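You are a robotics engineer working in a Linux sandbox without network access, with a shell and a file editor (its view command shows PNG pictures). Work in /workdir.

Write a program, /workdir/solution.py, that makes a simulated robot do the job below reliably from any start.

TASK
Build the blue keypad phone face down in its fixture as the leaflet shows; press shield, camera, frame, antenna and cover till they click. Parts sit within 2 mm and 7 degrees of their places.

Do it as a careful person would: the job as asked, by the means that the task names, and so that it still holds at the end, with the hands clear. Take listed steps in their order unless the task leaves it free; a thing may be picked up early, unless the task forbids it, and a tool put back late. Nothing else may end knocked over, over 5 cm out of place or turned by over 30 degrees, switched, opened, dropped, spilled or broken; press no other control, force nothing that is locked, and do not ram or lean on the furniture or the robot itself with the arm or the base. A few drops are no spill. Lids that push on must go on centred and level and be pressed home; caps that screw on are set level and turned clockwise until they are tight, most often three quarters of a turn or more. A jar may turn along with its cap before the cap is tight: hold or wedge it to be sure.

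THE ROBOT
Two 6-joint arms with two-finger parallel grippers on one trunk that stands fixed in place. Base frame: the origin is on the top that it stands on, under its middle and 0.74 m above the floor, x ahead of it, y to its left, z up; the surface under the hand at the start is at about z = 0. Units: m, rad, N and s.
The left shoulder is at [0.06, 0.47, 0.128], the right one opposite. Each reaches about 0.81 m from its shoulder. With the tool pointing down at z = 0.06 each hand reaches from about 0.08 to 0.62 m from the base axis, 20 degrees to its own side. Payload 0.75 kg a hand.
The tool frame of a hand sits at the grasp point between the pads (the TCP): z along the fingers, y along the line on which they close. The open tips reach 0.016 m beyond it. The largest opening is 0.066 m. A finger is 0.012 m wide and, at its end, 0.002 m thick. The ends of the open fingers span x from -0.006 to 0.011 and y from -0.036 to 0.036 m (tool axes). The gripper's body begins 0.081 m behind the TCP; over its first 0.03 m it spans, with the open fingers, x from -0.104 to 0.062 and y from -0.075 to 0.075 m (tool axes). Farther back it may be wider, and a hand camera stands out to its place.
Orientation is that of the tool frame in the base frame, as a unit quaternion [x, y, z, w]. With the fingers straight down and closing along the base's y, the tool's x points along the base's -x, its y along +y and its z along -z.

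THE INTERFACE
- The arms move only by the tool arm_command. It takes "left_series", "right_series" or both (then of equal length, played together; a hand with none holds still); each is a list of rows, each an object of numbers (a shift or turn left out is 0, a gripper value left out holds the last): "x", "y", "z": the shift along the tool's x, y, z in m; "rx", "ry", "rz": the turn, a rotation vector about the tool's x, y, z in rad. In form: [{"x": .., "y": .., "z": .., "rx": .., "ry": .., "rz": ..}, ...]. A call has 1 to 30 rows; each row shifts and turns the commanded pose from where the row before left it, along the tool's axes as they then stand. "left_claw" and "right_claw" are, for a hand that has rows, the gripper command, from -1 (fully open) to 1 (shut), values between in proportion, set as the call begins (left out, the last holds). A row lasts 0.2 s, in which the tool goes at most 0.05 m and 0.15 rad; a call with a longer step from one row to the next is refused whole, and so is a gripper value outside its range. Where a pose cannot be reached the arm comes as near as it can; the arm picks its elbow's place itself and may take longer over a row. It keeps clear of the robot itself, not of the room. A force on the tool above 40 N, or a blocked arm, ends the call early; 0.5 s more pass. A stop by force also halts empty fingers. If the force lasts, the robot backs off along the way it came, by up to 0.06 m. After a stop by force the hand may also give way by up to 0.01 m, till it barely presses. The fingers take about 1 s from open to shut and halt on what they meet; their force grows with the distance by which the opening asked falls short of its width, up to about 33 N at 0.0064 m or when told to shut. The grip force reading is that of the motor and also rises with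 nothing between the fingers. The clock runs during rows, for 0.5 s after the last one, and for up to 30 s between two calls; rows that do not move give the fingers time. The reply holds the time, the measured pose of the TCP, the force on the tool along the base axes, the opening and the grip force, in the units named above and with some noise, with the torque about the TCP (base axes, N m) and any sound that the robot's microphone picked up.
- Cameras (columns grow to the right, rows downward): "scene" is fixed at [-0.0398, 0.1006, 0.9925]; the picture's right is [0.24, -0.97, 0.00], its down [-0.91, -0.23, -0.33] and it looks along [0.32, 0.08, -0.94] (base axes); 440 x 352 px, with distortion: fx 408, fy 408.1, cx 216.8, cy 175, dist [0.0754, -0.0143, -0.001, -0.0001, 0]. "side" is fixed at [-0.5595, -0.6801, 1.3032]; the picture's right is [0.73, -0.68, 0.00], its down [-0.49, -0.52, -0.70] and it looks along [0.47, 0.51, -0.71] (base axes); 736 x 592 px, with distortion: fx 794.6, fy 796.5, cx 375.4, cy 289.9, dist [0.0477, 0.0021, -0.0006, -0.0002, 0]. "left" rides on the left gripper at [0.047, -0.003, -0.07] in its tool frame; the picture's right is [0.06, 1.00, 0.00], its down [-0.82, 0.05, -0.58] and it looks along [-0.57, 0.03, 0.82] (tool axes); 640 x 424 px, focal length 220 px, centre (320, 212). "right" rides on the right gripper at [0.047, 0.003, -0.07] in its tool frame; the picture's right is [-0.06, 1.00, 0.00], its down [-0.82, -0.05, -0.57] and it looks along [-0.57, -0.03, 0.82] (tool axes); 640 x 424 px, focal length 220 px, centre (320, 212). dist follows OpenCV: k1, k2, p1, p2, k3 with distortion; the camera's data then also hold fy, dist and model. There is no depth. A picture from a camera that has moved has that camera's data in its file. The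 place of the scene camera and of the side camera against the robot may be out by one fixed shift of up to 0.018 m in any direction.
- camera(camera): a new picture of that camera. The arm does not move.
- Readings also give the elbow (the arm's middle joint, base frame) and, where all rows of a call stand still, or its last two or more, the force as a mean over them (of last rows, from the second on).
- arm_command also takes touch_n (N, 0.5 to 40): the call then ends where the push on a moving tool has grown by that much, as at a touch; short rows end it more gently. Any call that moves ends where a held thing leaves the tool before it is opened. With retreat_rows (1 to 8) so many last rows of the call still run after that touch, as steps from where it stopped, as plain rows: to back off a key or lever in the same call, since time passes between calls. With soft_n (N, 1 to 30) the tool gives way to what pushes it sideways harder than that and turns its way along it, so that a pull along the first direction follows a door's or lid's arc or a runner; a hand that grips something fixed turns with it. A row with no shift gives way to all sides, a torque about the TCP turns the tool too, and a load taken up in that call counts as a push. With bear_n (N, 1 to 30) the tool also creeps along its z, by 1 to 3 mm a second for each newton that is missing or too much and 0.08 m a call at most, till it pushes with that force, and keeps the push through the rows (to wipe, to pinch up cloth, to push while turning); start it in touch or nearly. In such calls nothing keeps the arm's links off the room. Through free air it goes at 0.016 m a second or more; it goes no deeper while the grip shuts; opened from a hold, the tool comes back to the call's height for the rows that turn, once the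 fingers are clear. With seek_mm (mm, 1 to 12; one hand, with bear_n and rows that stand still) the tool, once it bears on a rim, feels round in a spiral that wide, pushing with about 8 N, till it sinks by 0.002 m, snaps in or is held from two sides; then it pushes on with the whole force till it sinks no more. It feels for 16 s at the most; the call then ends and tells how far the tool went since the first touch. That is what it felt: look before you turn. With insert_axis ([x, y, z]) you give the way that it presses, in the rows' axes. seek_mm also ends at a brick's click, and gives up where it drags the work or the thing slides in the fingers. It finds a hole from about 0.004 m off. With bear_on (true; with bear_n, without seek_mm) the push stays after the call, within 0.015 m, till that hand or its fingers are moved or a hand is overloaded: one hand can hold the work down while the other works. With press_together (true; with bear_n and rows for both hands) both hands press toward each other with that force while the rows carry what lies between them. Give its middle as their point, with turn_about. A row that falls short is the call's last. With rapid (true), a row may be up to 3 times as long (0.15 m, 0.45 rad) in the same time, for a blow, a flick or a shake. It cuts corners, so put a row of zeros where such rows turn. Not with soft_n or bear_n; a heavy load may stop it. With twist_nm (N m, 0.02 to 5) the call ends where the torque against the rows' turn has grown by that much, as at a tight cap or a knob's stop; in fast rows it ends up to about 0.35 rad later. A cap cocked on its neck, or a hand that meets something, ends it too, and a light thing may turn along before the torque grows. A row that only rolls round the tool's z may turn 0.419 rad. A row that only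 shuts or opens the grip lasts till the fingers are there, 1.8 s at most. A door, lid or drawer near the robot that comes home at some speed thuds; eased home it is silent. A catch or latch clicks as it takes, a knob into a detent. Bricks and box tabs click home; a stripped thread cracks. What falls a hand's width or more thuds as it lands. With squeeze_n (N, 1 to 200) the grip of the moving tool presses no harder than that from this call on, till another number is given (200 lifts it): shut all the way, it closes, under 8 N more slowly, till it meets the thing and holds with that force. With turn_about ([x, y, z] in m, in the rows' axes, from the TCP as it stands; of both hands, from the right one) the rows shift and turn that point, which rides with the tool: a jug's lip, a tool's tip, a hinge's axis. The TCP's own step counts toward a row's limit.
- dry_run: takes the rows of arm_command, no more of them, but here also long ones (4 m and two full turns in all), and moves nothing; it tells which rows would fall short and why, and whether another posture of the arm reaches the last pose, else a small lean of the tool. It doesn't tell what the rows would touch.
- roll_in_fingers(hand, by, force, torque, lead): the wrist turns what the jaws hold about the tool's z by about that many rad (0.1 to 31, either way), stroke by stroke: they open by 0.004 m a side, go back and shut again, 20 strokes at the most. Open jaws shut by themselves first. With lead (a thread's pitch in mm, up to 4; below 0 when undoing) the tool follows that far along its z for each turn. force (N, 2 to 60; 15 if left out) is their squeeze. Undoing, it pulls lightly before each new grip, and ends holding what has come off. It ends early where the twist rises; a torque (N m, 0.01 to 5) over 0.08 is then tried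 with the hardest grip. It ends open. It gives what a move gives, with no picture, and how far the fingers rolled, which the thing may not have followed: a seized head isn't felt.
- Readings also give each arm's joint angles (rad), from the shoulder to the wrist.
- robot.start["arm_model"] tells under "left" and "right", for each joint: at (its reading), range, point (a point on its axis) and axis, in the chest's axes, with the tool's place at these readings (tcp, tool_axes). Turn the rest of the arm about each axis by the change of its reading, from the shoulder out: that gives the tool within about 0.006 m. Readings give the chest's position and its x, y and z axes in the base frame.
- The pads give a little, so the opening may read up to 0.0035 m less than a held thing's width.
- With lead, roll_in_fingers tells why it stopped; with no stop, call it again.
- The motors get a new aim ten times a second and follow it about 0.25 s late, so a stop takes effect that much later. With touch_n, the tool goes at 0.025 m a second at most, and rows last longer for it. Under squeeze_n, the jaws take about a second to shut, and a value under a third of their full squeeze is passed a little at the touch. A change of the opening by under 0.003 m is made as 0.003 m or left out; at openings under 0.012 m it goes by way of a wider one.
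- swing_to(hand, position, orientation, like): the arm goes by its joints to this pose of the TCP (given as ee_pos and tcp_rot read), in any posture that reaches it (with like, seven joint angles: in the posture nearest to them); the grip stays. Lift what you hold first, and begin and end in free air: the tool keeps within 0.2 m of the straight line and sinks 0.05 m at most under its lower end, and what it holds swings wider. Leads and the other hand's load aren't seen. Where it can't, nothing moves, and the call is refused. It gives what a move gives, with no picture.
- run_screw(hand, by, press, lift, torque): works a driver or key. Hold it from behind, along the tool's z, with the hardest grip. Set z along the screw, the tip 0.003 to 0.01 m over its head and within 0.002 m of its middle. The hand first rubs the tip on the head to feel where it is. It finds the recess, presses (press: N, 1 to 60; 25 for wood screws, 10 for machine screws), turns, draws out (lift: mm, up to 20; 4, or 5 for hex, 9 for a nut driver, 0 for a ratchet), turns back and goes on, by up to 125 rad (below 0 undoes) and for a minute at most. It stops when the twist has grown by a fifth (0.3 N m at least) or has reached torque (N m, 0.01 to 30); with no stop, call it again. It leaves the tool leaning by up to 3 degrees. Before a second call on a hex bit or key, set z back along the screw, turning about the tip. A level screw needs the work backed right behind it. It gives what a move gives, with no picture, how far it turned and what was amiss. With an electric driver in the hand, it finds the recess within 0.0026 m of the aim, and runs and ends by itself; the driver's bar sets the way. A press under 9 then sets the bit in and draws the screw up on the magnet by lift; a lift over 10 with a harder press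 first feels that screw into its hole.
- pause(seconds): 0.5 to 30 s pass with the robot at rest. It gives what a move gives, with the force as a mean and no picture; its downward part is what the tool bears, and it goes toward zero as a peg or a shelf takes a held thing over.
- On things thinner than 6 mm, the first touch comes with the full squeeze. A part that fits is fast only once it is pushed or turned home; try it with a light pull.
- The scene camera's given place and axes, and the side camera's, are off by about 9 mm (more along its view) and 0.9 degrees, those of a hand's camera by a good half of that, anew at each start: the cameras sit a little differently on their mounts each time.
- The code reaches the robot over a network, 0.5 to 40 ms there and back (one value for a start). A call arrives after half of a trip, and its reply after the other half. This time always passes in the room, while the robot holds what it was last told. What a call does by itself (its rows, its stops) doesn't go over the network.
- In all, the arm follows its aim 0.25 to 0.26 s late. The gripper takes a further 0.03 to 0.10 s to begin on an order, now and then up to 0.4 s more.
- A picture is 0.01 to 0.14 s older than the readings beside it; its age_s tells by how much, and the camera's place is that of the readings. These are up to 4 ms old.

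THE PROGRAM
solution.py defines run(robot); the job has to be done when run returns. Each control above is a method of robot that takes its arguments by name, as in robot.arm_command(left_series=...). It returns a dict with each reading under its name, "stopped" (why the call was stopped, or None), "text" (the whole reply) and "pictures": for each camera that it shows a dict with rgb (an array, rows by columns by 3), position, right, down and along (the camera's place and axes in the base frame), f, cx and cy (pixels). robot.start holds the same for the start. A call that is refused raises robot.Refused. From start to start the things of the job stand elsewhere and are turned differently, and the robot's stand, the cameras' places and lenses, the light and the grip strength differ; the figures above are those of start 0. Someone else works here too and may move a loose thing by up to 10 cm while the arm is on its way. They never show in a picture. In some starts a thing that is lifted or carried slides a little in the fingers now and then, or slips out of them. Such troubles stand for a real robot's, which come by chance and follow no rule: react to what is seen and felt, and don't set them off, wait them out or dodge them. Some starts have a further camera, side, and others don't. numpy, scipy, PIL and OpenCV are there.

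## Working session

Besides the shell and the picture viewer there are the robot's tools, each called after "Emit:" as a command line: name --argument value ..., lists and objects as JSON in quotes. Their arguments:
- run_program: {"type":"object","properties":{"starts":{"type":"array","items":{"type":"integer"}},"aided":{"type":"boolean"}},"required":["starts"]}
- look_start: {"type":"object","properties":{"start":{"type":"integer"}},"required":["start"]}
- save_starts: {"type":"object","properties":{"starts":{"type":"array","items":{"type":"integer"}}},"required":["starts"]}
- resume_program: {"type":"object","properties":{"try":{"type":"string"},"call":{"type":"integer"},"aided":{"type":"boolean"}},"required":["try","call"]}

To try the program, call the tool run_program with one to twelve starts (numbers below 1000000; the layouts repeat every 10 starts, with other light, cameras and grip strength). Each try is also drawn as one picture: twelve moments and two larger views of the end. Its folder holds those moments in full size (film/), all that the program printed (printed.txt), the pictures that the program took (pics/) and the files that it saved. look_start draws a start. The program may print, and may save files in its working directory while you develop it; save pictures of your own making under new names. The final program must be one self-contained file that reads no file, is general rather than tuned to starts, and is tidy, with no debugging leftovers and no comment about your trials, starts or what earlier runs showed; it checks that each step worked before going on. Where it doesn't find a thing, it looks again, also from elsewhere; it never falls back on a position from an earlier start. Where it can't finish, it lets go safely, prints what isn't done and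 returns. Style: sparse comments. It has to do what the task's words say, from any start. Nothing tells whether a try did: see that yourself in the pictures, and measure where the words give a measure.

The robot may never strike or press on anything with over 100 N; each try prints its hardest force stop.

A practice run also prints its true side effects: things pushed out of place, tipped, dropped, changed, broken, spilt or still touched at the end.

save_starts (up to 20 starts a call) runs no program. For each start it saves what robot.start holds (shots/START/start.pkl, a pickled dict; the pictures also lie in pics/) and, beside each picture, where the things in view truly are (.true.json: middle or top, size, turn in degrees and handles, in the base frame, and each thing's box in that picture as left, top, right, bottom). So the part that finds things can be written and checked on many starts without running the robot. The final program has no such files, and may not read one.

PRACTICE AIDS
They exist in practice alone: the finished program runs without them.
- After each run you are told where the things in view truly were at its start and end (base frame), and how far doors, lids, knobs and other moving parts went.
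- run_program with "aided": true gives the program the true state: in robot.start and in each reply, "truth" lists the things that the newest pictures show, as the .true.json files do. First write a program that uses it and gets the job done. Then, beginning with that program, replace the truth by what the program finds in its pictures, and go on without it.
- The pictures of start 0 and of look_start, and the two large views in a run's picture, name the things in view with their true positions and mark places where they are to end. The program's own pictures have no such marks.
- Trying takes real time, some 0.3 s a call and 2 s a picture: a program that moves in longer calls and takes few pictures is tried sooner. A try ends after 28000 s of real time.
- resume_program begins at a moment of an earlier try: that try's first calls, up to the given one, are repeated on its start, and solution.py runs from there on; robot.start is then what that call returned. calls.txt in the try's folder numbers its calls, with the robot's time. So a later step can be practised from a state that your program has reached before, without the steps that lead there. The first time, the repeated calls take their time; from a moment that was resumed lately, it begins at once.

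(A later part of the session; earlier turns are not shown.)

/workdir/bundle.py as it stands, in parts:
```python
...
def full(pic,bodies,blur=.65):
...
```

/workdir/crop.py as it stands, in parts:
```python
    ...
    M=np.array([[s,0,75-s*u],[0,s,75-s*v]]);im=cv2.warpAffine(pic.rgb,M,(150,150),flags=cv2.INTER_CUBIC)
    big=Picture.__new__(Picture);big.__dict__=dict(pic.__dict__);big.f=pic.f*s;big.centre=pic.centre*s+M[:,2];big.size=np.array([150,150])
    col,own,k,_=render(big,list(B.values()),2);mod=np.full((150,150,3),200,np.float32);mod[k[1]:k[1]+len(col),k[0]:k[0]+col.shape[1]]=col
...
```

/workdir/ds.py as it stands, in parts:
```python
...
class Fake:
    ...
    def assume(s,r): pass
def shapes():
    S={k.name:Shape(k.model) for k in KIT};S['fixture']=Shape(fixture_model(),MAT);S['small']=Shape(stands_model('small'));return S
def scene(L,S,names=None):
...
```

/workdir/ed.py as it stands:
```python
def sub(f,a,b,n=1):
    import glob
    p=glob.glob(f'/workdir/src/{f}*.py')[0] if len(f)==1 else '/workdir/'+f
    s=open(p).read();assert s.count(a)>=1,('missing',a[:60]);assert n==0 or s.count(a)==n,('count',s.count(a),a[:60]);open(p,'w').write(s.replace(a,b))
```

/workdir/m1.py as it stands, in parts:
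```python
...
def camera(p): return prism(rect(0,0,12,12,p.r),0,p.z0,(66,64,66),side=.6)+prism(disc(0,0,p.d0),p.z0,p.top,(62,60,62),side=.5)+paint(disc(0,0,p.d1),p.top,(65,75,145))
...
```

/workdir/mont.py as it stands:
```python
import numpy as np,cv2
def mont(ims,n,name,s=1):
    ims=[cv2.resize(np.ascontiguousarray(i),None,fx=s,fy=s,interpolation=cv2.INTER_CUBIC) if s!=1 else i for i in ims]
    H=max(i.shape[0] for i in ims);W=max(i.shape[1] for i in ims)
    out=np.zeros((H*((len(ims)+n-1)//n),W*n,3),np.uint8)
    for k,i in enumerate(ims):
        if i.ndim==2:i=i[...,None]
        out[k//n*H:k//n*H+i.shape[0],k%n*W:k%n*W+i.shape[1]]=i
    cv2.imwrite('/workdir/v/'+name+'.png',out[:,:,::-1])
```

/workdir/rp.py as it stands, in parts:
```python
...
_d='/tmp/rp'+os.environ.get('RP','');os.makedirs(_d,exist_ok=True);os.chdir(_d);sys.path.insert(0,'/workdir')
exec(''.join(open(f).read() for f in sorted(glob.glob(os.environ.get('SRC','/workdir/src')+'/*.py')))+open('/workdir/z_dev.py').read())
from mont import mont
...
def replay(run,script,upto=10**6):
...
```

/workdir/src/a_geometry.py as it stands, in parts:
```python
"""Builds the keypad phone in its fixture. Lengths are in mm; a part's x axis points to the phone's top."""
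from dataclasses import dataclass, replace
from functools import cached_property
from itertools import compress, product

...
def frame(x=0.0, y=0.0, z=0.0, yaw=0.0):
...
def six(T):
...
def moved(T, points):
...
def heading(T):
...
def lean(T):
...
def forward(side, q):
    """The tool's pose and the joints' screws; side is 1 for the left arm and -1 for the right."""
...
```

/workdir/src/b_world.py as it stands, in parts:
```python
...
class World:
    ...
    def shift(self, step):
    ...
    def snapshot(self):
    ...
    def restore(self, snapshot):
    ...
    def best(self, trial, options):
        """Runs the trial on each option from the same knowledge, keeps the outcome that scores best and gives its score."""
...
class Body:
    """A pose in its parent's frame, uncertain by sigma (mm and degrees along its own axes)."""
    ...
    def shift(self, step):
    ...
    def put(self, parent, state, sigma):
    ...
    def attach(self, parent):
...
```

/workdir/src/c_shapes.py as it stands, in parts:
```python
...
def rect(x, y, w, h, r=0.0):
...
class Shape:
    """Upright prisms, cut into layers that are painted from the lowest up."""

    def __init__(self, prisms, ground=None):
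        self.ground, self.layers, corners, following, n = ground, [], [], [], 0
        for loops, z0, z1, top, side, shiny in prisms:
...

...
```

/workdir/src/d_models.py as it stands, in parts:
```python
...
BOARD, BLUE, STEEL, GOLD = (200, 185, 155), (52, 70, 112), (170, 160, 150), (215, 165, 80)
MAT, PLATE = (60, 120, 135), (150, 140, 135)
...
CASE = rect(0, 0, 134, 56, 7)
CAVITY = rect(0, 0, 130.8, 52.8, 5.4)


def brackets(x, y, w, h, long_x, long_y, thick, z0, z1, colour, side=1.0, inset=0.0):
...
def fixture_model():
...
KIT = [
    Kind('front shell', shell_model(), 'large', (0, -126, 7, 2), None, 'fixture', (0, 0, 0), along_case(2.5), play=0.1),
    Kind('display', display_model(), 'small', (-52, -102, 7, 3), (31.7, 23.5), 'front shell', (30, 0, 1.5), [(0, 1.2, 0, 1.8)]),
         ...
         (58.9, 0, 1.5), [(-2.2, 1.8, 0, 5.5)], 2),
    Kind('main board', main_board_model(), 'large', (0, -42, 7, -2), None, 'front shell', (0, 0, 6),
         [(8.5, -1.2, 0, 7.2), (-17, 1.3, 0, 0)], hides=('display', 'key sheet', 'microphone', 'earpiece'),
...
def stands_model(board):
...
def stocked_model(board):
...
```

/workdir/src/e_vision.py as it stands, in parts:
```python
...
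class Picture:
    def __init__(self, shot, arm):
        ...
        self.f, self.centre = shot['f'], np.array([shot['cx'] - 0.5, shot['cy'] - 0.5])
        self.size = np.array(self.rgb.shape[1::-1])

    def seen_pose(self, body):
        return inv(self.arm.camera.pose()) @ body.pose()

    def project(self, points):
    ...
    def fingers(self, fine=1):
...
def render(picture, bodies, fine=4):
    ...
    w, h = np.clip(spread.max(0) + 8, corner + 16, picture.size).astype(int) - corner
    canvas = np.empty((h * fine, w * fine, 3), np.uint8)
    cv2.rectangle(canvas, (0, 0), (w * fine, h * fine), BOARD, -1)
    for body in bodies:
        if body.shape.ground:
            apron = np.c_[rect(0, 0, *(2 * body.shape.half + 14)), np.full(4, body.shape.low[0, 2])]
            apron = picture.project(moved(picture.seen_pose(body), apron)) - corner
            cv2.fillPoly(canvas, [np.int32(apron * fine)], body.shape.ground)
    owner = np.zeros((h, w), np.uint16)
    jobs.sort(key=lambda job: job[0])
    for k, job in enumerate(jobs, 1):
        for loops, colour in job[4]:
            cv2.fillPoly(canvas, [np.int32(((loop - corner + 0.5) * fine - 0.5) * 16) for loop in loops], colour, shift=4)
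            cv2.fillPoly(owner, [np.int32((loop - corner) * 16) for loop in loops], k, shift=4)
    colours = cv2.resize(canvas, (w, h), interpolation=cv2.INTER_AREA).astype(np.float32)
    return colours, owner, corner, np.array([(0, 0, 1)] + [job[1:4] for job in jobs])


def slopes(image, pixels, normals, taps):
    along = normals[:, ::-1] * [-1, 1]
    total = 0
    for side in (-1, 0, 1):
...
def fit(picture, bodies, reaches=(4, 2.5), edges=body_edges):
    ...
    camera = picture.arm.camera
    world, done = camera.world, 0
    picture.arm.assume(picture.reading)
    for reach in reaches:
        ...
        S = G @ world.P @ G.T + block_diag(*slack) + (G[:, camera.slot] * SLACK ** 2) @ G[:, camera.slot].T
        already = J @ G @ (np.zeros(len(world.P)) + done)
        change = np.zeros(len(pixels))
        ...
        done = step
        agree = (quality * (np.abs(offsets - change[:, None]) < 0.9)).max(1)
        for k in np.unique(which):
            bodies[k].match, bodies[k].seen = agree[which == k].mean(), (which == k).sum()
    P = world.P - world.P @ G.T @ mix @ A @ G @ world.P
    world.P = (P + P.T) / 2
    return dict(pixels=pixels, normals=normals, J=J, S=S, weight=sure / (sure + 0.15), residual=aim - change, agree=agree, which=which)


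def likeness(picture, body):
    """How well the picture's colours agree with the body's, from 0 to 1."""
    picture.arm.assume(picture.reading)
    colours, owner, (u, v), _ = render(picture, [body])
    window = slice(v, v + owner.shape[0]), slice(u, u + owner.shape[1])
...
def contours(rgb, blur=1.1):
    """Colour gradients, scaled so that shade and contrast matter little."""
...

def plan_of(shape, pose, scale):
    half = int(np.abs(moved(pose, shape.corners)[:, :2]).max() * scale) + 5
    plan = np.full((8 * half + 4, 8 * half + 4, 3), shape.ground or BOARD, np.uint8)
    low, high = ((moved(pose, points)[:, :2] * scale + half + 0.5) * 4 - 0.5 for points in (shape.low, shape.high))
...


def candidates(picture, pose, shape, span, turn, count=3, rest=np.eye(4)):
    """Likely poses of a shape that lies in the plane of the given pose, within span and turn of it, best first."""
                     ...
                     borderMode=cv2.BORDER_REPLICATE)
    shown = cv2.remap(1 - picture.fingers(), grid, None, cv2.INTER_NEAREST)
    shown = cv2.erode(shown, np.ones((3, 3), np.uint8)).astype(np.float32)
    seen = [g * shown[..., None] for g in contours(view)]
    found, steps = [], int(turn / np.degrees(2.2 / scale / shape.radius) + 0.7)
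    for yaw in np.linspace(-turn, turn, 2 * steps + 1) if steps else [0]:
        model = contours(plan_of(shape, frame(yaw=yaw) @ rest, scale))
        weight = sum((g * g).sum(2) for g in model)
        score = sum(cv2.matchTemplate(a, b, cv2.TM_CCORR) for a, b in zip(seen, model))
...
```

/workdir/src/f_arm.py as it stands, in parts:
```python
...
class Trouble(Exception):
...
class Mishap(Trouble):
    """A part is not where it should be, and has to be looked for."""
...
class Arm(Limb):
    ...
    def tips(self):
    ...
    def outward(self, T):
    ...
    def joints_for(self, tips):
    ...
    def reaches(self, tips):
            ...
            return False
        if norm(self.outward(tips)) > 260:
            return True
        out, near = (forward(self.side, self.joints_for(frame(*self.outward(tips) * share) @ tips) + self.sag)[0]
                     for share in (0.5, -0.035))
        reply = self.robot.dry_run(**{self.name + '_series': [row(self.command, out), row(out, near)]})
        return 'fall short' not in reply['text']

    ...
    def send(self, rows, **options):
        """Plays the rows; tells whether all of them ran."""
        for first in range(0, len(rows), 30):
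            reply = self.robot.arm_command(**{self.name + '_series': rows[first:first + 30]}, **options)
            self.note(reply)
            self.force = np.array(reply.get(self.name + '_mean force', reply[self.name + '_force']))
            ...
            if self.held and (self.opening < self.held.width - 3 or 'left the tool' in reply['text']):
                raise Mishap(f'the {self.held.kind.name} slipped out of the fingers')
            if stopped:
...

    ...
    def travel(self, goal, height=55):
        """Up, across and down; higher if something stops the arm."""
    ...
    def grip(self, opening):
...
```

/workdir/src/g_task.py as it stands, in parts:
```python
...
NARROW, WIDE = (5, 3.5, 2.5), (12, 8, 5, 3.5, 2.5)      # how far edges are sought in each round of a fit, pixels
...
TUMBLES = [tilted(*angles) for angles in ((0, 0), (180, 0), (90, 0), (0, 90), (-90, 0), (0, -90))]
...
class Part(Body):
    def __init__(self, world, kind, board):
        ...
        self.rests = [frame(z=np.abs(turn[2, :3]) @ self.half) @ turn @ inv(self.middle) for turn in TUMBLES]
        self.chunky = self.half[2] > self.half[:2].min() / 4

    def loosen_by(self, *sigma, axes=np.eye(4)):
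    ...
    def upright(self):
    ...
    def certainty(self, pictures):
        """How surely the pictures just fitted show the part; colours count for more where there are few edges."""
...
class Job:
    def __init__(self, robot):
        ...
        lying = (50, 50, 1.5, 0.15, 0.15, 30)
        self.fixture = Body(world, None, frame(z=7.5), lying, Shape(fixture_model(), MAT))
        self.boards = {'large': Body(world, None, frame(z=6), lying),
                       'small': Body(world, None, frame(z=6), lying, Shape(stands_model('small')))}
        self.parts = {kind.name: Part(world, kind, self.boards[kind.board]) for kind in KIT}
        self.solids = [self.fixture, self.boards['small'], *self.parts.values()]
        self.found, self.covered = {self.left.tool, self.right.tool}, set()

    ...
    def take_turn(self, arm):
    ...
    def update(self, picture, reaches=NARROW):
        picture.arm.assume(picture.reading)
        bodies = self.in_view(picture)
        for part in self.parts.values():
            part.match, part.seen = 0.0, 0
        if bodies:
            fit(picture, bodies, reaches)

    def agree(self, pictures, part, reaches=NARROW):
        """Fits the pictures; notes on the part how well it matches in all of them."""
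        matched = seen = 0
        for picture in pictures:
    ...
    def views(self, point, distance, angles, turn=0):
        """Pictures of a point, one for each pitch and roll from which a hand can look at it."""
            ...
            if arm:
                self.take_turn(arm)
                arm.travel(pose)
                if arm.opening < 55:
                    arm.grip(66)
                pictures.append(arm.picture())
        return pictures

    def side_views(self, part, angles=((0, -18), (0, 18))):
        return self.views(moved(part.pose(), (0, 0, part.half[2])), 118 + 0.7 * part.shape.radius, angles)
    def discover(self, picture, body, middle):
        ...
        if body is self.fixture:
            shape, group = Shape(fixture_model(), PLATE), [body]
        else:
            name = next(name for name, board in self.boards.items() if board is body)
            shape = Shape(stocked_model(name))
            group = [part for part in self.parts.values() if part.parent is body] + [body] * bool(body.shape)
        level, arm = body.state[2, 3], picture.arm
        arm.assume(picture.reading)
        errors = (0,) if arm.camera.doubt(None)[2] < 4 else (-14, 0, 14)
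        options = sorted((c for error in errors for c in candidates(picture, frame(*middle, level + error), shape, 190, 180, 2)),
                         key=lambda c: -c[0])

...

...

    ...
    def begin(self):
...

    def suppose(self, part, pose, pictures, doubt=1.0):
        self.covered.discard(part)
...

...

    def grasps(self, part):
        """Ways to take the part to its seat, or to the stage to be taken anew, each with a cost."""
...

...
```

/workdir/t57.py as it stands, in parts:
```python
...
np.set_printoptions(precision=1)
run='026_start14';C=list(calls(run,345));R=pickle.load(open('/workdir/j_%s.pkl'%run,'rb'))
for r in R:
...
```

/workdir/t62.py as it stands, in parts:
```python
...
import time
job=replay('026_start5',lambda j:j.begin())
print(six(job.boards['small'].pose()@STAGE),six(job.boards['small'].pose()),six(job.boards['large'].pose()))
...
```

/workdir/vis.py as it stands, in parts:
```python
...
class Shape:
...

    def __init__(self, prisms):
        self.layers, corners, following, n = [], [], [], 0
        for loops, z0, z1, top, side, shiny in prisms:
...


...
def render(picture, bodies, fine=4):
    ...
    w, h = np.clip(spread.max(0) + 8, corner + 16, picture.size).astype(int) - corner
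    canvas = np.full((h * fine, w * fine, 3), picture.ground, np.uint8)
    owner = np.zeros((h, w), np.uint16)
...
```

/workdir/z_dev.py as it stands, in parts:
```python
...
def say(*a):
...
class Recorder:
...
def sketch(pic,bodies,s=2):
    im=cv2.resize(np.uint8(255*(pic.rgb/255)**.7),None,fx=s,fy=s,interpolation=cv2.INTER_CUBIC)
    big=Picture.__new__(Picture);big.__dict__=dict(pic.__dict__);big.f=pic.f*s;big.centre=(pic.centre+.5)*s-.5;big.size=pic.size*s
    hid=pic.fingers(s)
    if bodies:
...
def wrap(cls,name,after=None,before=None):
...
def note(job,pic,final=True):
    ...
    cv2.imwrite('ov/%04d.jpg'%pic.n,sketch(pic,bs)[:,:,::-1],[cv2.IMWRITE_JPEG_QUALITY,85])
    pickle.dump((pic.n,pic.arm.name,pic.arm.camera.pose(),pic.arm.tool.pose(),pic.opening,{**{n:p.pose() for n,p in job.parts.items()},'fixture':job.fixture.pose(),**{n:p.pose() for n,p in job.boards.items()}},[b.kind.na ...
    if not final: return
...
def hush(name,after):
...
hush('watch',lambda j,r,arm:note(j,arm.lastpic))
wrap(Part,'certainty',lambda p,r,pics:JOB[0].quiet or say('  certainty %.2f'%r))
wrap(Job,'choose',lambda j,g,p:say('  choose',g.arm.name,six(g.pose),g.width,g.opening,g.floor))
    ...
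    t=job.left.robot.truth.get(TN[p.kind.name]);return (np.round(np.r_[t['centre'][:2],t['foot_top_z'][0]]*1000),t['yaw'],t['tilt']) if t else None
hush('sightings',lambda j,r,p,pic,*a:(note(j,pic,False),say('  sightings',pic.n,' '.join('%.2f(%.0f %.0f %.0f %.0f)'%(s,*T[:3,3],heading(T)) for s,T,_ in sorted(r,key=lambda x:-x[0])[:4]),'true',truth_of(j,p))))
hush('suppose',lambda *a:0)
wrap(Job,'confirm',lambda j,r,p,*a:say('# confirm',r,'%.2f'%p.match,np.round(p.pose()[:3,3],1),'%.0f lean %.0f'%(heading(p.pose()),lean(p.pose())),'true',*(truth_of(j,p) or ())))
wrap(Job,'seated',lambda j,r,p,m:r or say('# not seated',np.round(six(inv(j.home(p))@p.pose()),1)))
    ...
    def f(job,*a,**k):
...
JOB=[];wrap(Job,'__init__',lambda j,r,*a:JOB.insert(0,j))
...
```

View /workdir/v/a.png

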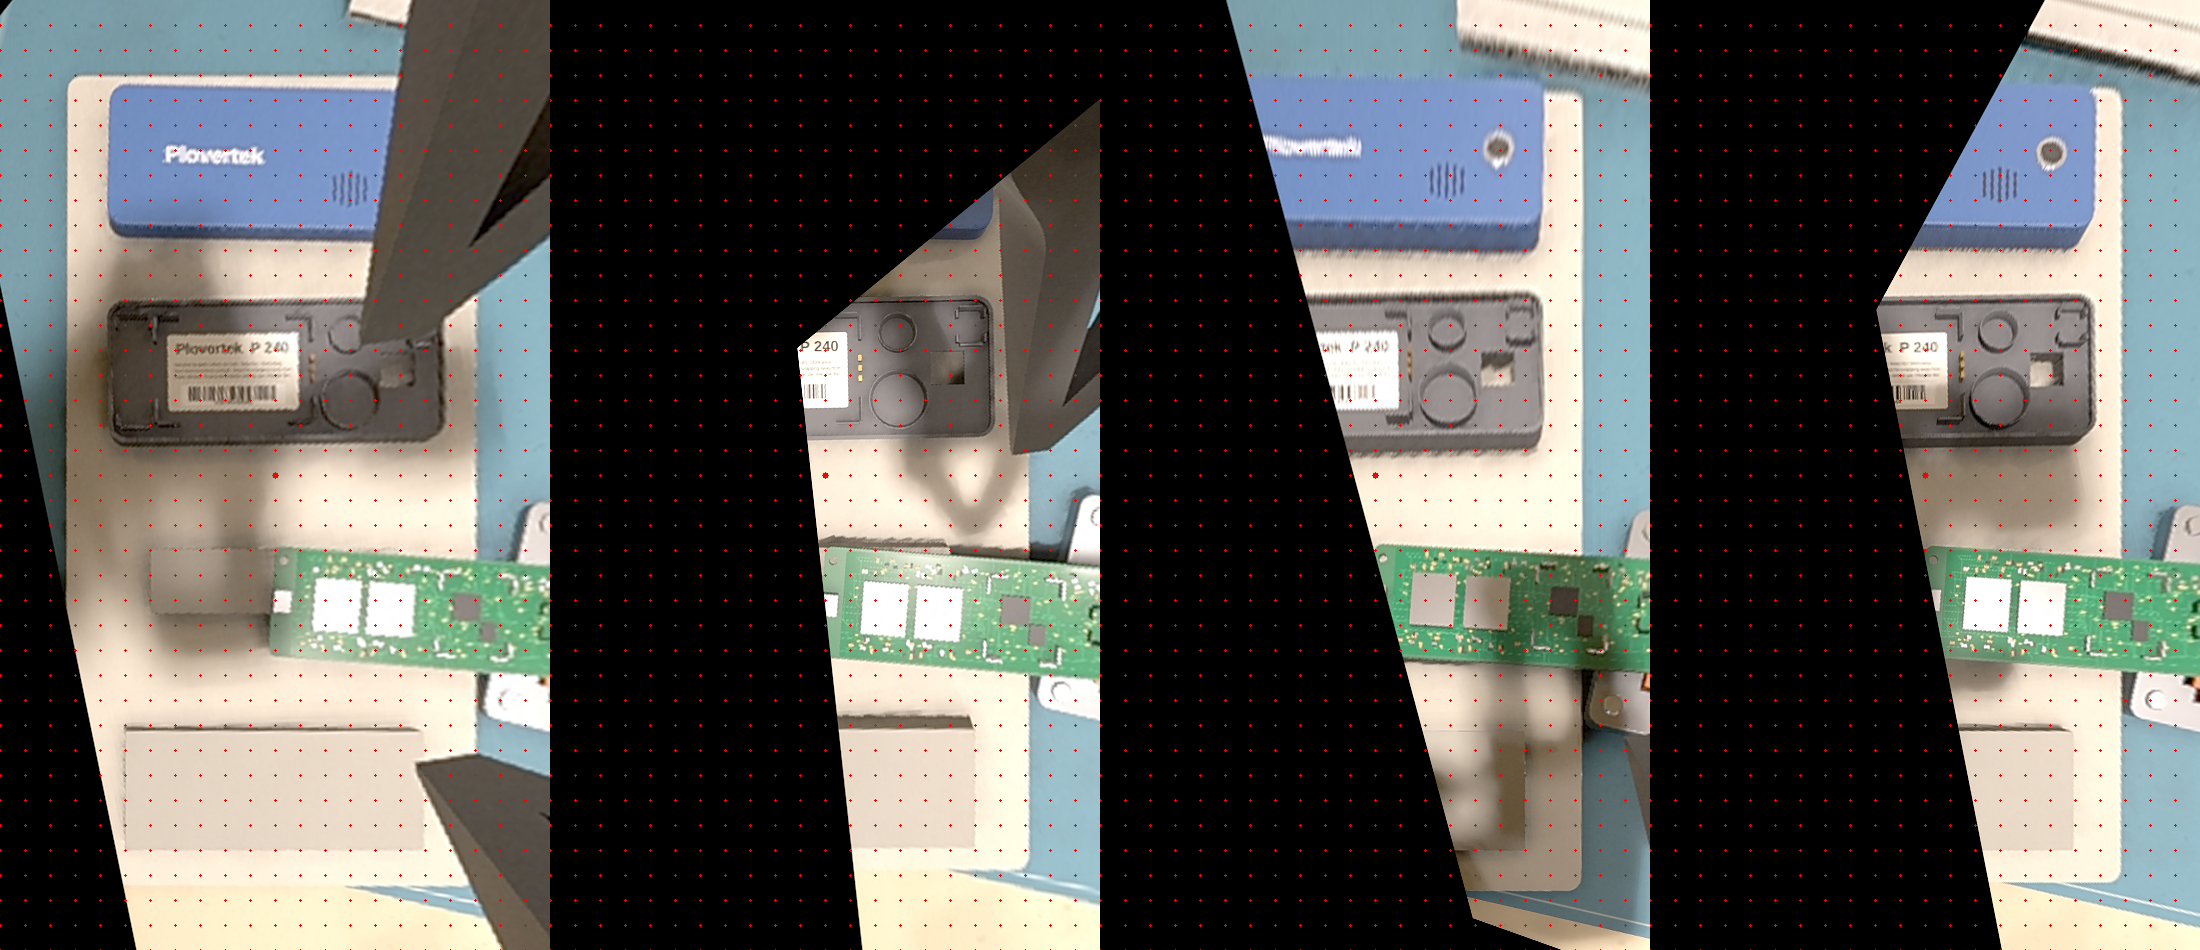

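```bash
cd /workdir && rm -rf /tmp/src_028 && cp -r src /tmp/src_028 && cp z_dev.py /tmp/z_dev_028.py && python - <<'EOF'
from ed import sub
import re
# ---- shapes / models
sub('c',"def __init__(self, prisms, ground=None):\n        self.ground, self.layers, corners, following, n = ground, [], [], [], 0","def __init__(self, prisms):\n        self.layers, corners, following, n = [], [], [], 0")
sub('d',"(0, -126, 7, 2), None,","(0, -126, 7, 2), (120, 48),")
sub('d',"(0, -42, 7, -2), None,","(0, -42, 7, -2), (100, 26.5),")
sub('d',"CAVITY = rect(0, 0, 130.8, 52.8, 5.4)\n","CAVITY = rect(0, 0, 130.8, 52.8, 5.4)\nBOARDS = {'large': (170, 336), 'small': (190, 276)}\n")
# ---- vision
sub('e',"""        self.size = np.array(self.rgb.shape[1::-1])
""","""        self.size = np.array(self.rgb.shape[1::-1])
        self.matched, self.explained = np.zeros((2, *self.rgb.shape[:2]), np.uint8)
        red, green, blue = cv2.split(cv2.blur(self.rgb, (3, 3)) + 3)
        self.teal = (green > 1.3 * red) & (blue > 0.85 * green) & (blue < 1.4 * green)
""")
sub('e',"""    canvas = np.empty((h * fine, w * fine, 3), np.uint8)
    cv2.rectangle(canvas, (0, 0), (w * fine, h * fine), BOARD, -1)
    for body in bodies:
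        if body.shape.ground:
            apron = np.c_[rect(0, 0, *(2 * body.shape.half + 14)), np.full(4, body.shape.low[0, 2])]
            apron = picture.project(moved(picture.seen_pose(body), apron)) - corner
            cv2.fillPoly(canvas, [np.int32(apron * fine)], body.shape.ground)
    owner = np.zeros((h, w), np.uint16)
    jobs.sort(key=lambda job: job[0])
    for k, job in enumerate(jobs, 1):
        for loops, colour in job[4]:
            cv2.fillPoly(canvas, [np.int32(((loop - corner + 0.5) * fine - 0.5) * 16) for loop in loops], colour, shift=4)
            cv2.fillPoly(owner, [np.int32((loop - corner) * 16) for loop in loops], k, shift=4)
    colours = cv2.resize(canvas, (w, h), interpolation=cv2.INTER_AREA).astype(np.float32)
""","""    jobs.sort(key=lambda job: job[0])
    polygons = [(k, *polygon) for k, job in enumerate(jobs, 1) for polygon in job[4]]
    owner, window = np.zeros((h, w), np.uint16), np.s_[corner[1]:corner[1] + h, corner[0]:corner[0] + w]
    for k, loops, _ in polygons:
        cv2.fillPoly(owner, [np.int32((loop - corner) * 16) for loop in loops], k, shift=4)
    votes = (picture.teal[window] - 0.4) * (owner + picture.fingers()[window] == 0)
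    ground = np.uint8([BOARD, MAT])[np.uint8(cv2.GaussianBlur(np.float32(votes), (0, 0), 6) > 0)]
    canvas = cv2.resize(ground, None, fx=fine, fy=fine, interpolation=cv2.INTER_NEAREST)
    for _, loops, colour in polygons:
        cv2.fillPoly(canvas, [np.int32(((loop - corner + 0.5) * fine - 0.5) * 16) for loop in loops], colour, shift=4)
    colours = cv2.resize(canvas, (w, h), interpolation=cv2.INTER_AREA).astype(np.float32)
""")
sub('e',"""        agree = (quality * (np.abs(offsets - change[:, None]) < 0.9)).max(1)
        for k in np.unique(which):
            bodies[k].match, bodies[k].seen = agree[which == k].mean(), (which == k).sum()
    P = world.P - world.P @ G.T @ mix @ A @ G @ world.P
    world.P = (P + P.T) / 2
    return dict(pixels=pixels, normals=normals, J=J, S=S, weight=sure / (sure + 0.15), residual=aim - change, agree=agree, which=which)
""","""    P = world.P - world.P @ G.T @ mix @ A @ G @ world.P
    world.P = (P + P.T) / 2
    agree = (quality * (np.abs(offsets - change[:, None]) < 0.9)).max(1)
    u, v = np.int32(np.clip(pixels, 0, picture.size - 1)).T
    picture.matched[v, u] = agree > 0.5
    for k, body in enumerate(bodies):
        mine = (which == k) & (picture.explained[v, u] == 0)
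        body.match, body.seen = agree[mine].sum() / max(mine.sum(), 1), mine.sum()
""")
sub('e',"""    picture.arm.assume(picture.reading)
    for reach in reaches:
        blur = 0.65 if reach <= 5 else reach / 7
        colours, corner, pixels, normals, shiny, which, points = edges(picture, bodies, blur)
        for body in bodies:
            body.match, body.seen = 0.0, 0
        if len(pixels) < 6:
            world.shift(np.zeros(len(world.P)) - done)
            return None
""","""    picture.arm.assume(picture.reading)
    for body in bodies:
        body.match, body.seen = 0.0, 0
    for reach in reaches:
        blur = 0.65 if reach <= 5 else reach / 7
        colours, corner, pixels, normals, shiny, which, points = edges(picture, bodies, blur)
        if len(pixels) < 6:
            return world.shift(-done)
""")
sub('e',"world, done = camera.world, 0\n","world, done = camera.world, np.zeros(len(camera.world.P))\n")
sub('e',"already = J @ G @ (np.zeros(len(world.P)) + done)","already = J @ (G @ done)")
sub('e',"def plan_of(shape, pose, scale):","def plan_of(shape, pose, scale, ground):")
sub('e',"shape.ground or BOARD, np.uint8)","ground, np.uint8)")
sub('e',"def candidates(picture, pose, shape, span, turn, count=3, rest=np.eye(4)):","def candidates(picture, pose, shape, grounds, span, turn, count, rest=np.eye(4)):")
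sub('e',"""    shown = cv2.remap(1 - picture.fingers(), grid, None, cv2.INTER_NEAREST)
    shown = cv2.erode(shown, np.ones((3, 3), np.uint8)).astype(np.float32)
""","""    shown = cv2.remap(1 - picture.fingers(), grid, None, cv2.INTER_NEAREST)
    shown = np.float32(cv2.erode(shown, np.ones((3, 3), np.uint8)) > cv2.remap(picture.explained, grid, None, cv2.INTER_NEAREST))
""")
sub('e',"""    for yaw in np.linspace(-turn, turn, 2 * steps + 1) if steps else [0]:
        model = contours(plan_of(shape, frame(yaw=yaw) @ rest, scale))
""","""    for yaw, ground in product(np.linspace(-turn, turn, 2 * steps + 1), grounds):
        model = contours(plan_of(shape, frame(yaw=yaw) @ rest, scale, ground))
""")
# ---- arm
sub('f',"""        if norm(self.outward(tips)) > 260:
            return True
        out, near = (forward(self.side, self.joints_for(frame(*self.outward(tips) * share) @ tips) + self.sag)[0]
                     for share in (0.5, -0.035))
""","""        away = min(self.outward(tips), tips[:2, 3], key=norm)
        if norm(away) > 260:
            return True
        out, near = (forward(self.side, self.joints_for(frame(*away * share) @ tips) + self.sag)[0] for share in (0.3, -0.035))
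""")
sub('f',"""        for first in range(0, len(rows), 30):
            reply""","""        for first in range(0, len(rows), 30):
            origin = self.reading[:2, 3]
            reply""")
sub('f',"""                raise Mishap(f'the {self.held.kind.name} slipped""","""                back = origin - self.reading[:2, 3]
                self.held.put(None, frame(*back * 65 / max(norm(back), 65)) @ self.held.pose(), np.zeros(6))
                raise Mishap(f'the {self.held.kind.name} slipped""")
# ---- task
sub('g',"""        self.chunky = self.half[2] > self.half[:2].min() / 4
""","""        self.cloud = moved(self.middle, np.mgrid[-2:3, -2:3, -2:3].reshape(3, -1).T * self.half / 2.2)
        self.chunky = self.half[2] > self.half[:2].min() / 4
""")
sub('g',"Shape(fixture_model(), MAT))","Shape(fixture_model()))")
sub('g',"""        self.boards = {'large': Body(world, None, frame(z=6), lying),
                       'small': Body(world, None, frame(z=6), lying, Shape(stands_model('small')))}
""","""        self.boards = {name: Body(world, None, frame(z=6), lying, Shape(stands_model(name))) for name in BOARDS}
""")
sub('g',"self.solids = [self.fixture, self.boards['small'], *self.parts.values()]","self.solids = [self.fixture, *self.boards.values(), *self.parts.values()]")
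sub('g',"""            shape, group = Shape(fixture_model(), PLATE), [body]
        else:
            name = next(name for name, board in self.boards.items() if board is body)
            shape = Shape(stocked_model(name))
            group = [part for part in self.parts.values() if part.parent is body] + [body] * bool(body.shape)
""","""            shape, ground = body.shape, PLATE
        else:
            shape, ground = next(Shape(stocked_model(name)) for name in BOARDS if self.boards[name] is body), BOARD
        group = [solid for solid in self.solids if body in (solid, solid.parent)]
""")
sub('g',"shape, 190, 180, 2)),","shape, [ground], 190, 180, 2)),")
s=open('src/g_task.py').read()
a=s.index("    def suppose(self");b=s.index("    def grasps(self")
s=s[:a]+'''    def relief(self, part):
        """A function that gives the height of what lies at given points, the part left out."""
        points = [moved(body.pose(), body.shape.surface) for body in self.solids if body is not part]
        points += [moved(self.boards[name].pose(), np.mgrid[-w:w, -h:h, :1].reshape(3, -1).T / 2) for name, (w, h) in BOARDS.items()]
        points, heights = np.vstack(points), np.zeros((2600, 2600), np.float32)
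        cells = lambda points: tuple(np.clip(np.int32(2 * points[:, :2] + 1300.5), 0, 2599).T)
        np.maximum.at(heights, cells(points), np.float32(points[:, 2]))
        heights = cv2.morphologyEx(heights, cv2.MORPH_CLOSE, np.ones((3, 3), np.uint8))
        return lambda points: heights[cells(points)]

    def suppose(self, part, pose, pictures, relief):
        """Fits the pictures with the part lying near the pose, and level unless the ground is uneven there."""
        uneven = np.ptp(relief(moved(pose, part.cloud))) > 0.8
        self.covered.discard(part)
        part.put(None, pose, np.zeros(6))
        part.loosen_by(3, 3, *((4, 9, 9) if uneven else (1.5, 0.7, 0.7)), 8, axes=inv(part.rest()))
        return self.agree(pictures, part, (8, 5, 4, 2.5))

    def sightings(self, part, picture, middle, span, relief):
        """Poses in which the part may lie, to account for edges that no known thing explains; each with its score."""
        self.covered.add(part)
        self.update(picture)
        picture.explained = cv2.dilate(picture.matched, np.ones((4, 4), np.uint8))
        turns, eye = part.kind.turns, picture.arm.camera.pose()[:3, 3]
        rests = [(part.rests[0], turns and 180 / turns, 6)]
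        if part.chunky:
            rests += [(part.rests[1], turns and 180 / turns, 2), (part.rests[2], 90, 3)]
            rests += [(part.rests[3], 90, 2)] * bool(turns == 2 and part.half[2] > part.half[1] / 5)
        before, results = self.world.snapshot(), []
        for rest, turn, count in rests:
            for _, pose in candidates(picture, frame(*middle, 8), part.shape, [BOARD, MAT], span, turn, count, rest):
                ray = (pose @ part.middle)[:3, 3] - eye
                for level in np.arange(30, -0.5, -0.5):
                    lowered = frame(*ray * (level - 8) / ray[2]) @ pose
                    if np.percentile(relief(moved(lowered, part.cloud)), 60) > level - 0.3:
                        break
                self.suppose(part, lowered, [picture], relief)
                results.append((part.certainty([picture]) * (1 if part.upright() else 0.8), part.pose()))
                self.world.restore(before)
        self.covered.add(part)
        return results

    def inspect(self, part, pose, relief):
        """Looks closely from three sides at a place; tells whether the part is there, and notes how it lies."""
        middle = (pose @ part.middle)[:3, 3]
        pictures = self.views(middle, 118 + 0.7 * part.shape.radius, ((20, 0), (0, -26), (0, 26)))
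        seen = [sighting for picture in pictures for sighting in self.sightings(part, picture, middle[:2], 20, relief)]
        poses = [pose] + [pose for _, pose in sorted(seen, key=lambda sighting: -sighting[0])[:6]]

        def trial(pose, flip=np.eye(4)):
            self.suppose(part, pose @ part.middle @ flip @ inv(part.middle), pictures, relief)
            return (self.agree(pictures, part, NARROW[1:]) - 0.4) * part.seen

        self.world.best(trial, zip(poses))
        self.world.best(trial, product([part.pose()], TUMBLES[:1 + part.chunky]))
        if len(pictures) > 1 and self.agree(pictures, part) > 0.55 and part.certainty(pictures) > 0.25:
            return True
        self.covered.add(part)
        return False

    def seek(self, part):
        """Looks round the part's last known place, then ever farther off, and inspects the likeliest sightings."""
        last, relief = part.pose()[:2, 3], self.relief(part)
        part.attach(None)
        self.found.add(part)
        self.covered.add(part)
        spots = sorted(product(range(150, 460, 100), range(-260, 500, 125)), key=lambda spot: norm(spot - last))
        seen, tried = [], []
        for n, spot in enumerate([last, last] + spots):
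            for picture in self.views((*spot, 7), 165 + part.shape.radius, [(0, 0)], (0, 65, -30)[n % 3]):
                seen += self.sightings(part, picture, spot, 150, relief)
            for score, pose in sorted(seen, key=lambda sighting: -sighting[0]):
                if score > max(0.35 - 0.04 * n, 0.12) and all(norm(pose[:2, 3] - place) > 15 for place in tried):
                    tried.append(pose[:2, 3])
                    if self.inspect(part, pose, relief):
                        return
        raise Trouble(f'the {part.kind.name} was not found')

    # ------------------------------------------------------------ handling

    def surroundings(self, part):
        """Points on whatever lies round the part and under it."""
        reach = part.shape.half.min() + 40
        points = np.mgrid[-reach:reach:0.7, -reach:reach:0.7].reshape(2, -1).T + part.pose()[:2, 3]
        return np.c_[points, np.maximum(self.relief(part)(points), min(3, part.heights(part.pose()).min()))]

'''+s[b:]
s=s.replace('''            if arm:
                self.take_turn(arm)
                arm.travel(pose)
                if arm.opening < 55:
                    arm.grip(66)
                pictures.append(arm.picture())
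''','''            if arm:
                self.take_turn(arm)
                with suppress(Trouble):
                    arm.travel(pose)
                    if arm.opening < 55:
                        arm.grip(66)
                    pictures.append(arm.picture())
''')
open('src/g_task.py','w').write(s)
sub('a',"from dataclasses import","from contextlib import suppress\nfrom dataclasses import")
sub('a',"import compress, product","import product")
sub('z_dev.py',"""hush('sightings',lambda j,r,p,pic,*a:(note(j,pic,False),say('  sightings',pic.n,' '.join('%.2f(%.0f %.0f %.0f %.0f)'%(s,*T[:3,3],heading(T)) for s,T,_ in""","""hush('sightings',lambda j,r,p,pic,*a:(note(j,pic,False),say('  sightings',pic.n,' '.join('%.2f(%.0f %.0f %.0f %.0f/%.0f)'%(s,*T[:3,3],heading(T),lean(T)) for s,T in""")
sub('z_dev.py',"wrap(Job,'confirm',lambda j,r,p,*a:say('# confirm',r,'%.2f'%p.match,","wrap(Job,'inspect',lambda j,r,p,*a:say('# inspect',r,'%.2f/%d c%.2f'%(p.match,p.seen,getattr(p,'sure',0)),")
sub('z_dev.py',"wrap(Part,'certainty',lambda p,r,pics:JOB[0].quiet or say('  certainty %.2f'%r))","wrap(Part,'certainty',lambda p,r,pics:(setattr(p,'sure',r),JOB[0].quiet or say('  certainty %.2f'%r)))")
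sub('z_dev.py',"else 'fixture' if b is job.fixture else 'small' for b in bs]","else 'fixture' if b is job.fixture else 'small' if b is job.boards['small'] else 'large' for b in bs]")
sub('ds.py',"Shape(fixture_model(),MAT);S['small']=Shape(stands_model('small'));","Shape(fixture_model());S['small']=Shape(stands_model('small'));S['large']=Shape(stands_model('large'));")
EOF
cat > t65.py <<'EOF'
from rp import *
import time
for run in ('026_start5','026_start10','026_start13','026_start14'):
    t=time.time();job=replay(run,lambda j:j.begin())
    print(run,job.left.robot.n,'%.0fs'%(time.time()-t),[six(b.pose()) for b in (job.fixture,*job.boards.values())])
os.system('grep look dev.txt | cut -c1-150 | head -24')
EOF
python -W ignore t65.py; grep -h look runs/026_start5/dev.txt | head -24 | cut -c1-150
```

```text
  look 3 l fixt 0.69/378
  look 6 l fixt 0.62/443
  look 9 l fixt 0.67/534
  look 12 l fixt 0.72/474
  look 15 l fixt 0.75/583
  look 18 l fixt 0.67/515
  look 6 l fixt 0.62/440
  look 9 l fixt 0.67/531
  look 12 l fixt 0.71/467
  look 15 l fixt 0.74/585
  look 18 l fixt 0.68/492
  look 20 l fixt 0.68/492 front  0.43/246 main b 0.13/171 inner  0.18/180 back c 0.17/114
  look 23 r fixt 0.68/492 stands 0.11/14 shield 0.05/9 batter 0.25/89
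  look 26 r fixt 0.72/240 stands 0.90/14 front  0.36/48 displa 0.30/71 key sh 0.89/294 microp 0.90/16 earpie 0.86/19 main b 0.63/87 shield 0.74/83 cam
  look 29 r fixt 0.60/247 stands 0.81/61 displa 0.76/94 key sh 0.83/228 microp 0.89/17 earpie 0.92/17 main b 0.57/71 shield 0.48/99 camera 0.80/65 inn
  look 32 r stands 0.82/76 displa 0.75/307 key sh 0.71/154 microp 0.69/28 shield 0.69/151 camera 0.77/88 torch 0.82/33 motor 0.64/25 ringer 0.81/34 ba
  look 26 r fixt 0.78/218 stands 0.88/11 front  0.51/22 displa 0.32/79 key sh 0.89/280 microp 0.89/17 earpie 0.86/17 main b 0.66/85 shield 0.72/78 cam
  look 29 r fixt 0.65/223 stands 0.81/59 displa 0.76/94 key sh 0.87/211 microp 0.85/17 earpie 0.92/17 shield 0.66/98 camera 0.80/66 torch 0.84/48 moto
  look 32 r stands 0.79/84 displa 0.75/312 key sh 0.75/150 microp 0.63/28 shield 0.69/146 camera 0.80/84 torch 0.78/37 motor 0.62/24 ringer 0.87/34 ba
  look 37 l fixt 0.66/219 stands 0.56/148 front  0.60/708 main b 0.70/450 inner  0.91/216
  look 40 l fixt 0.69/267 stands 0.72/37 front  0.58/829 main b 0.68/458 inner  0.95/42
  look 44 l fixt 0.69/278 stands 0.64/43 front  0.60/813 main b 0.66/465 inner  0.95/39
  look 47 l fixt 0.68/191 stands 0.62/70 front  0.57/802 main b 0.63/434 inner  0.96/14
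  look 50 l fixt 0.67/267 stands 0.80/114 front  0.55/809 displa 0.68/114 key sh 0.90/109 microp 0.75/16 earpie 0.91/19 shield 0.67/44 ringer 0.83/42 Traceback (most recent call last):
  File "/workdir/t65.py", line 4, in <module>
    t=time.time();job=replay(run,lambda j:j.begin())
                      ~~~~~~^^^^^^^^^^^^^^^^^^^^^^^^
  File "/workdir/rp.py", line 15, in replay
    try: script(job)
         ~~~~~~^^^^^
  File "/workdir/t65.py", line 4, in <lambda>
    t=time.time();job=replay(run,lambda j:j.begin())
                                          ~~~~~~~^^
  File "<string>", line 1145, in begin
  File "<string>", line 1119, in survey
  File "<string>", line 1524, in new
  File "<string>", line 1566, in after_disc
  File "<string>", line 1530, in note
  File "<string>", line 1514, in sketch
  File "<string>", line 537, in render
ValueError: operands could not be broadcast together with shapes (378,84) (378,210) 
```

```bash
cd /workdir && python - <<'EOF'
from ed import sub
sub('z_dev.py',"big.size=pic.size*s\n","big.size=pic.size*s;big.teal=np.zeros(big.size[::-1],bool)\n")
sub('crop.py',"big.size=np.array([150,150])","big.size=np.array([150,150]);big.teal=cv2.warpAffine(np.uint8(pic.teal),M,(150,150))>0")
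EOF
cat > t65.py <<'EOF'
from rp import *
import time
for run in ('026_start5','026_start10','026_start13','026_start14'):
    t=time.time()
    try: job=replay(run,lambda j:j.begin())
    except AssertionError as e: print(run,'diverged',e);job=JOB[0]
    print(run,job.left.robot.n,'%.0fs'%(time.time()-t),[six(b.pose()) for b in (job.fixture,*job.boards.values())])
os.system('grep look dev.txt | cut -c1-150 | head -19')
EOF
python -W ignore t65.py
```

```text
  look 3 l fixt 0.69/380
  look 6 l fixt 0.63/447
  look 9 l fixt 0.71/572
  look 12 l fixt 0.72/476
  look 15 l fixt 0.75/580
  look 18 l fixt 0.79/508
  look 6 l fixt 0.63/455
  look 9 l fixt 0.71/574
  look 12 l fixt 0.72/469
  look 15 l fixt 0.74/585
  look 18 l fixt 0.79/506
  look 20 l fixt 0.79/506 front  0.39/244 main b 0.11/168 inner  0.18/165 back c 0.20/96
  look 23 r fixt 0.79/506 stands 0.09/14 shield 0.06/8 batter 0.27/89
  look 26 r fixt 0.72/237 stands 0.90/14 front  0.35/46 displa 0.24/70 key sh 0.89/294 microp 0.90/16 earpie 0.87/19 main b 0.67/89 shield 0.73/83 cam
  look 29 r fixt 0.68/250 stands 0.44/56 stands 0.79/60 displa 0.70/93 key sh 0.85/223 microp 0.89/17 earpie 0.92/18 main b 0.53/71 shield 0.58/101 ca
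  look 32 r stands 0.80/79 displa 0.75/302 key sh 0.75/153 microp 0.66/26 shield 0.70/152 camera 0.77/85 torch 0.81/32 motor 0.63/24 ringer 0.80/34 ba
  look 26 r fixt 0.74/218 stands 0.88/12 front  0.49/23 displa 0.29/78 key sh 0.89/278 microp 0.89/17 earpie 0.86/17 main b 0.66/86 shield 0.73/78 cam
  look 29 r fixt 0.68/237 stands 0.36/94 stands 0.81/59 displa 0.71/95 key sh 0.87/213 microp 0.85/17 earpie 0.92/17 shield 0.65/95 camera 0.77/65 tor
  look 32 r stands 0.76/88 displa 0.76/306 key sh 0.75/150 microp 0.64/26 shield 0.70/150 camera 0.80/80 torch 0.80/35 motor 0.63/25 ringer 0.85/32 ba
026_start5 32 13s [array([310.35, 171.81,   7.85,   0.02,   0.23, -89.69]), array([346.66, 352.04,   5.87,  -0.13,  -0.12, -98.17]), array([346.16, -31.58,   5.96,  -0.  ,   0.09, -92.92])]
026_start10 diverged (23, 'arm_command', 'dry_run')
026_start10 23 10s [array([317.21, 170.79,   8.35,  -0.06,   0.1 , -89.2 ]), array([346.28, 368.21,   5.57,  -0.04,   0.03, -76.36]), array([208.67, -41.53,   5.81,   0.  ,   0.  , -90.4 ])]
026_start13 35 14s [array([308.34, 170.94,   8.15,   0.09,   0.23, -89.47]), array([ 339.98,  371.02,    5.6 ,   -0.12,   -0.21, -104.31]), array([ 299.82,  -43.5 ,    6.  ,   -0.  ,    0.12, -115.35])]
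026_start14 38 14s [array([304.74, 167.92,   7.65,   0.11,   0.15, -89.53]), array([355.66, 380.2 ,   6.81,  -0.09,  -0.01, -83.99]), array([329.58, -99.14,   5.31,  -0.12,  -0.04, -84.5 ])]cut: write error: Broken pipe
```

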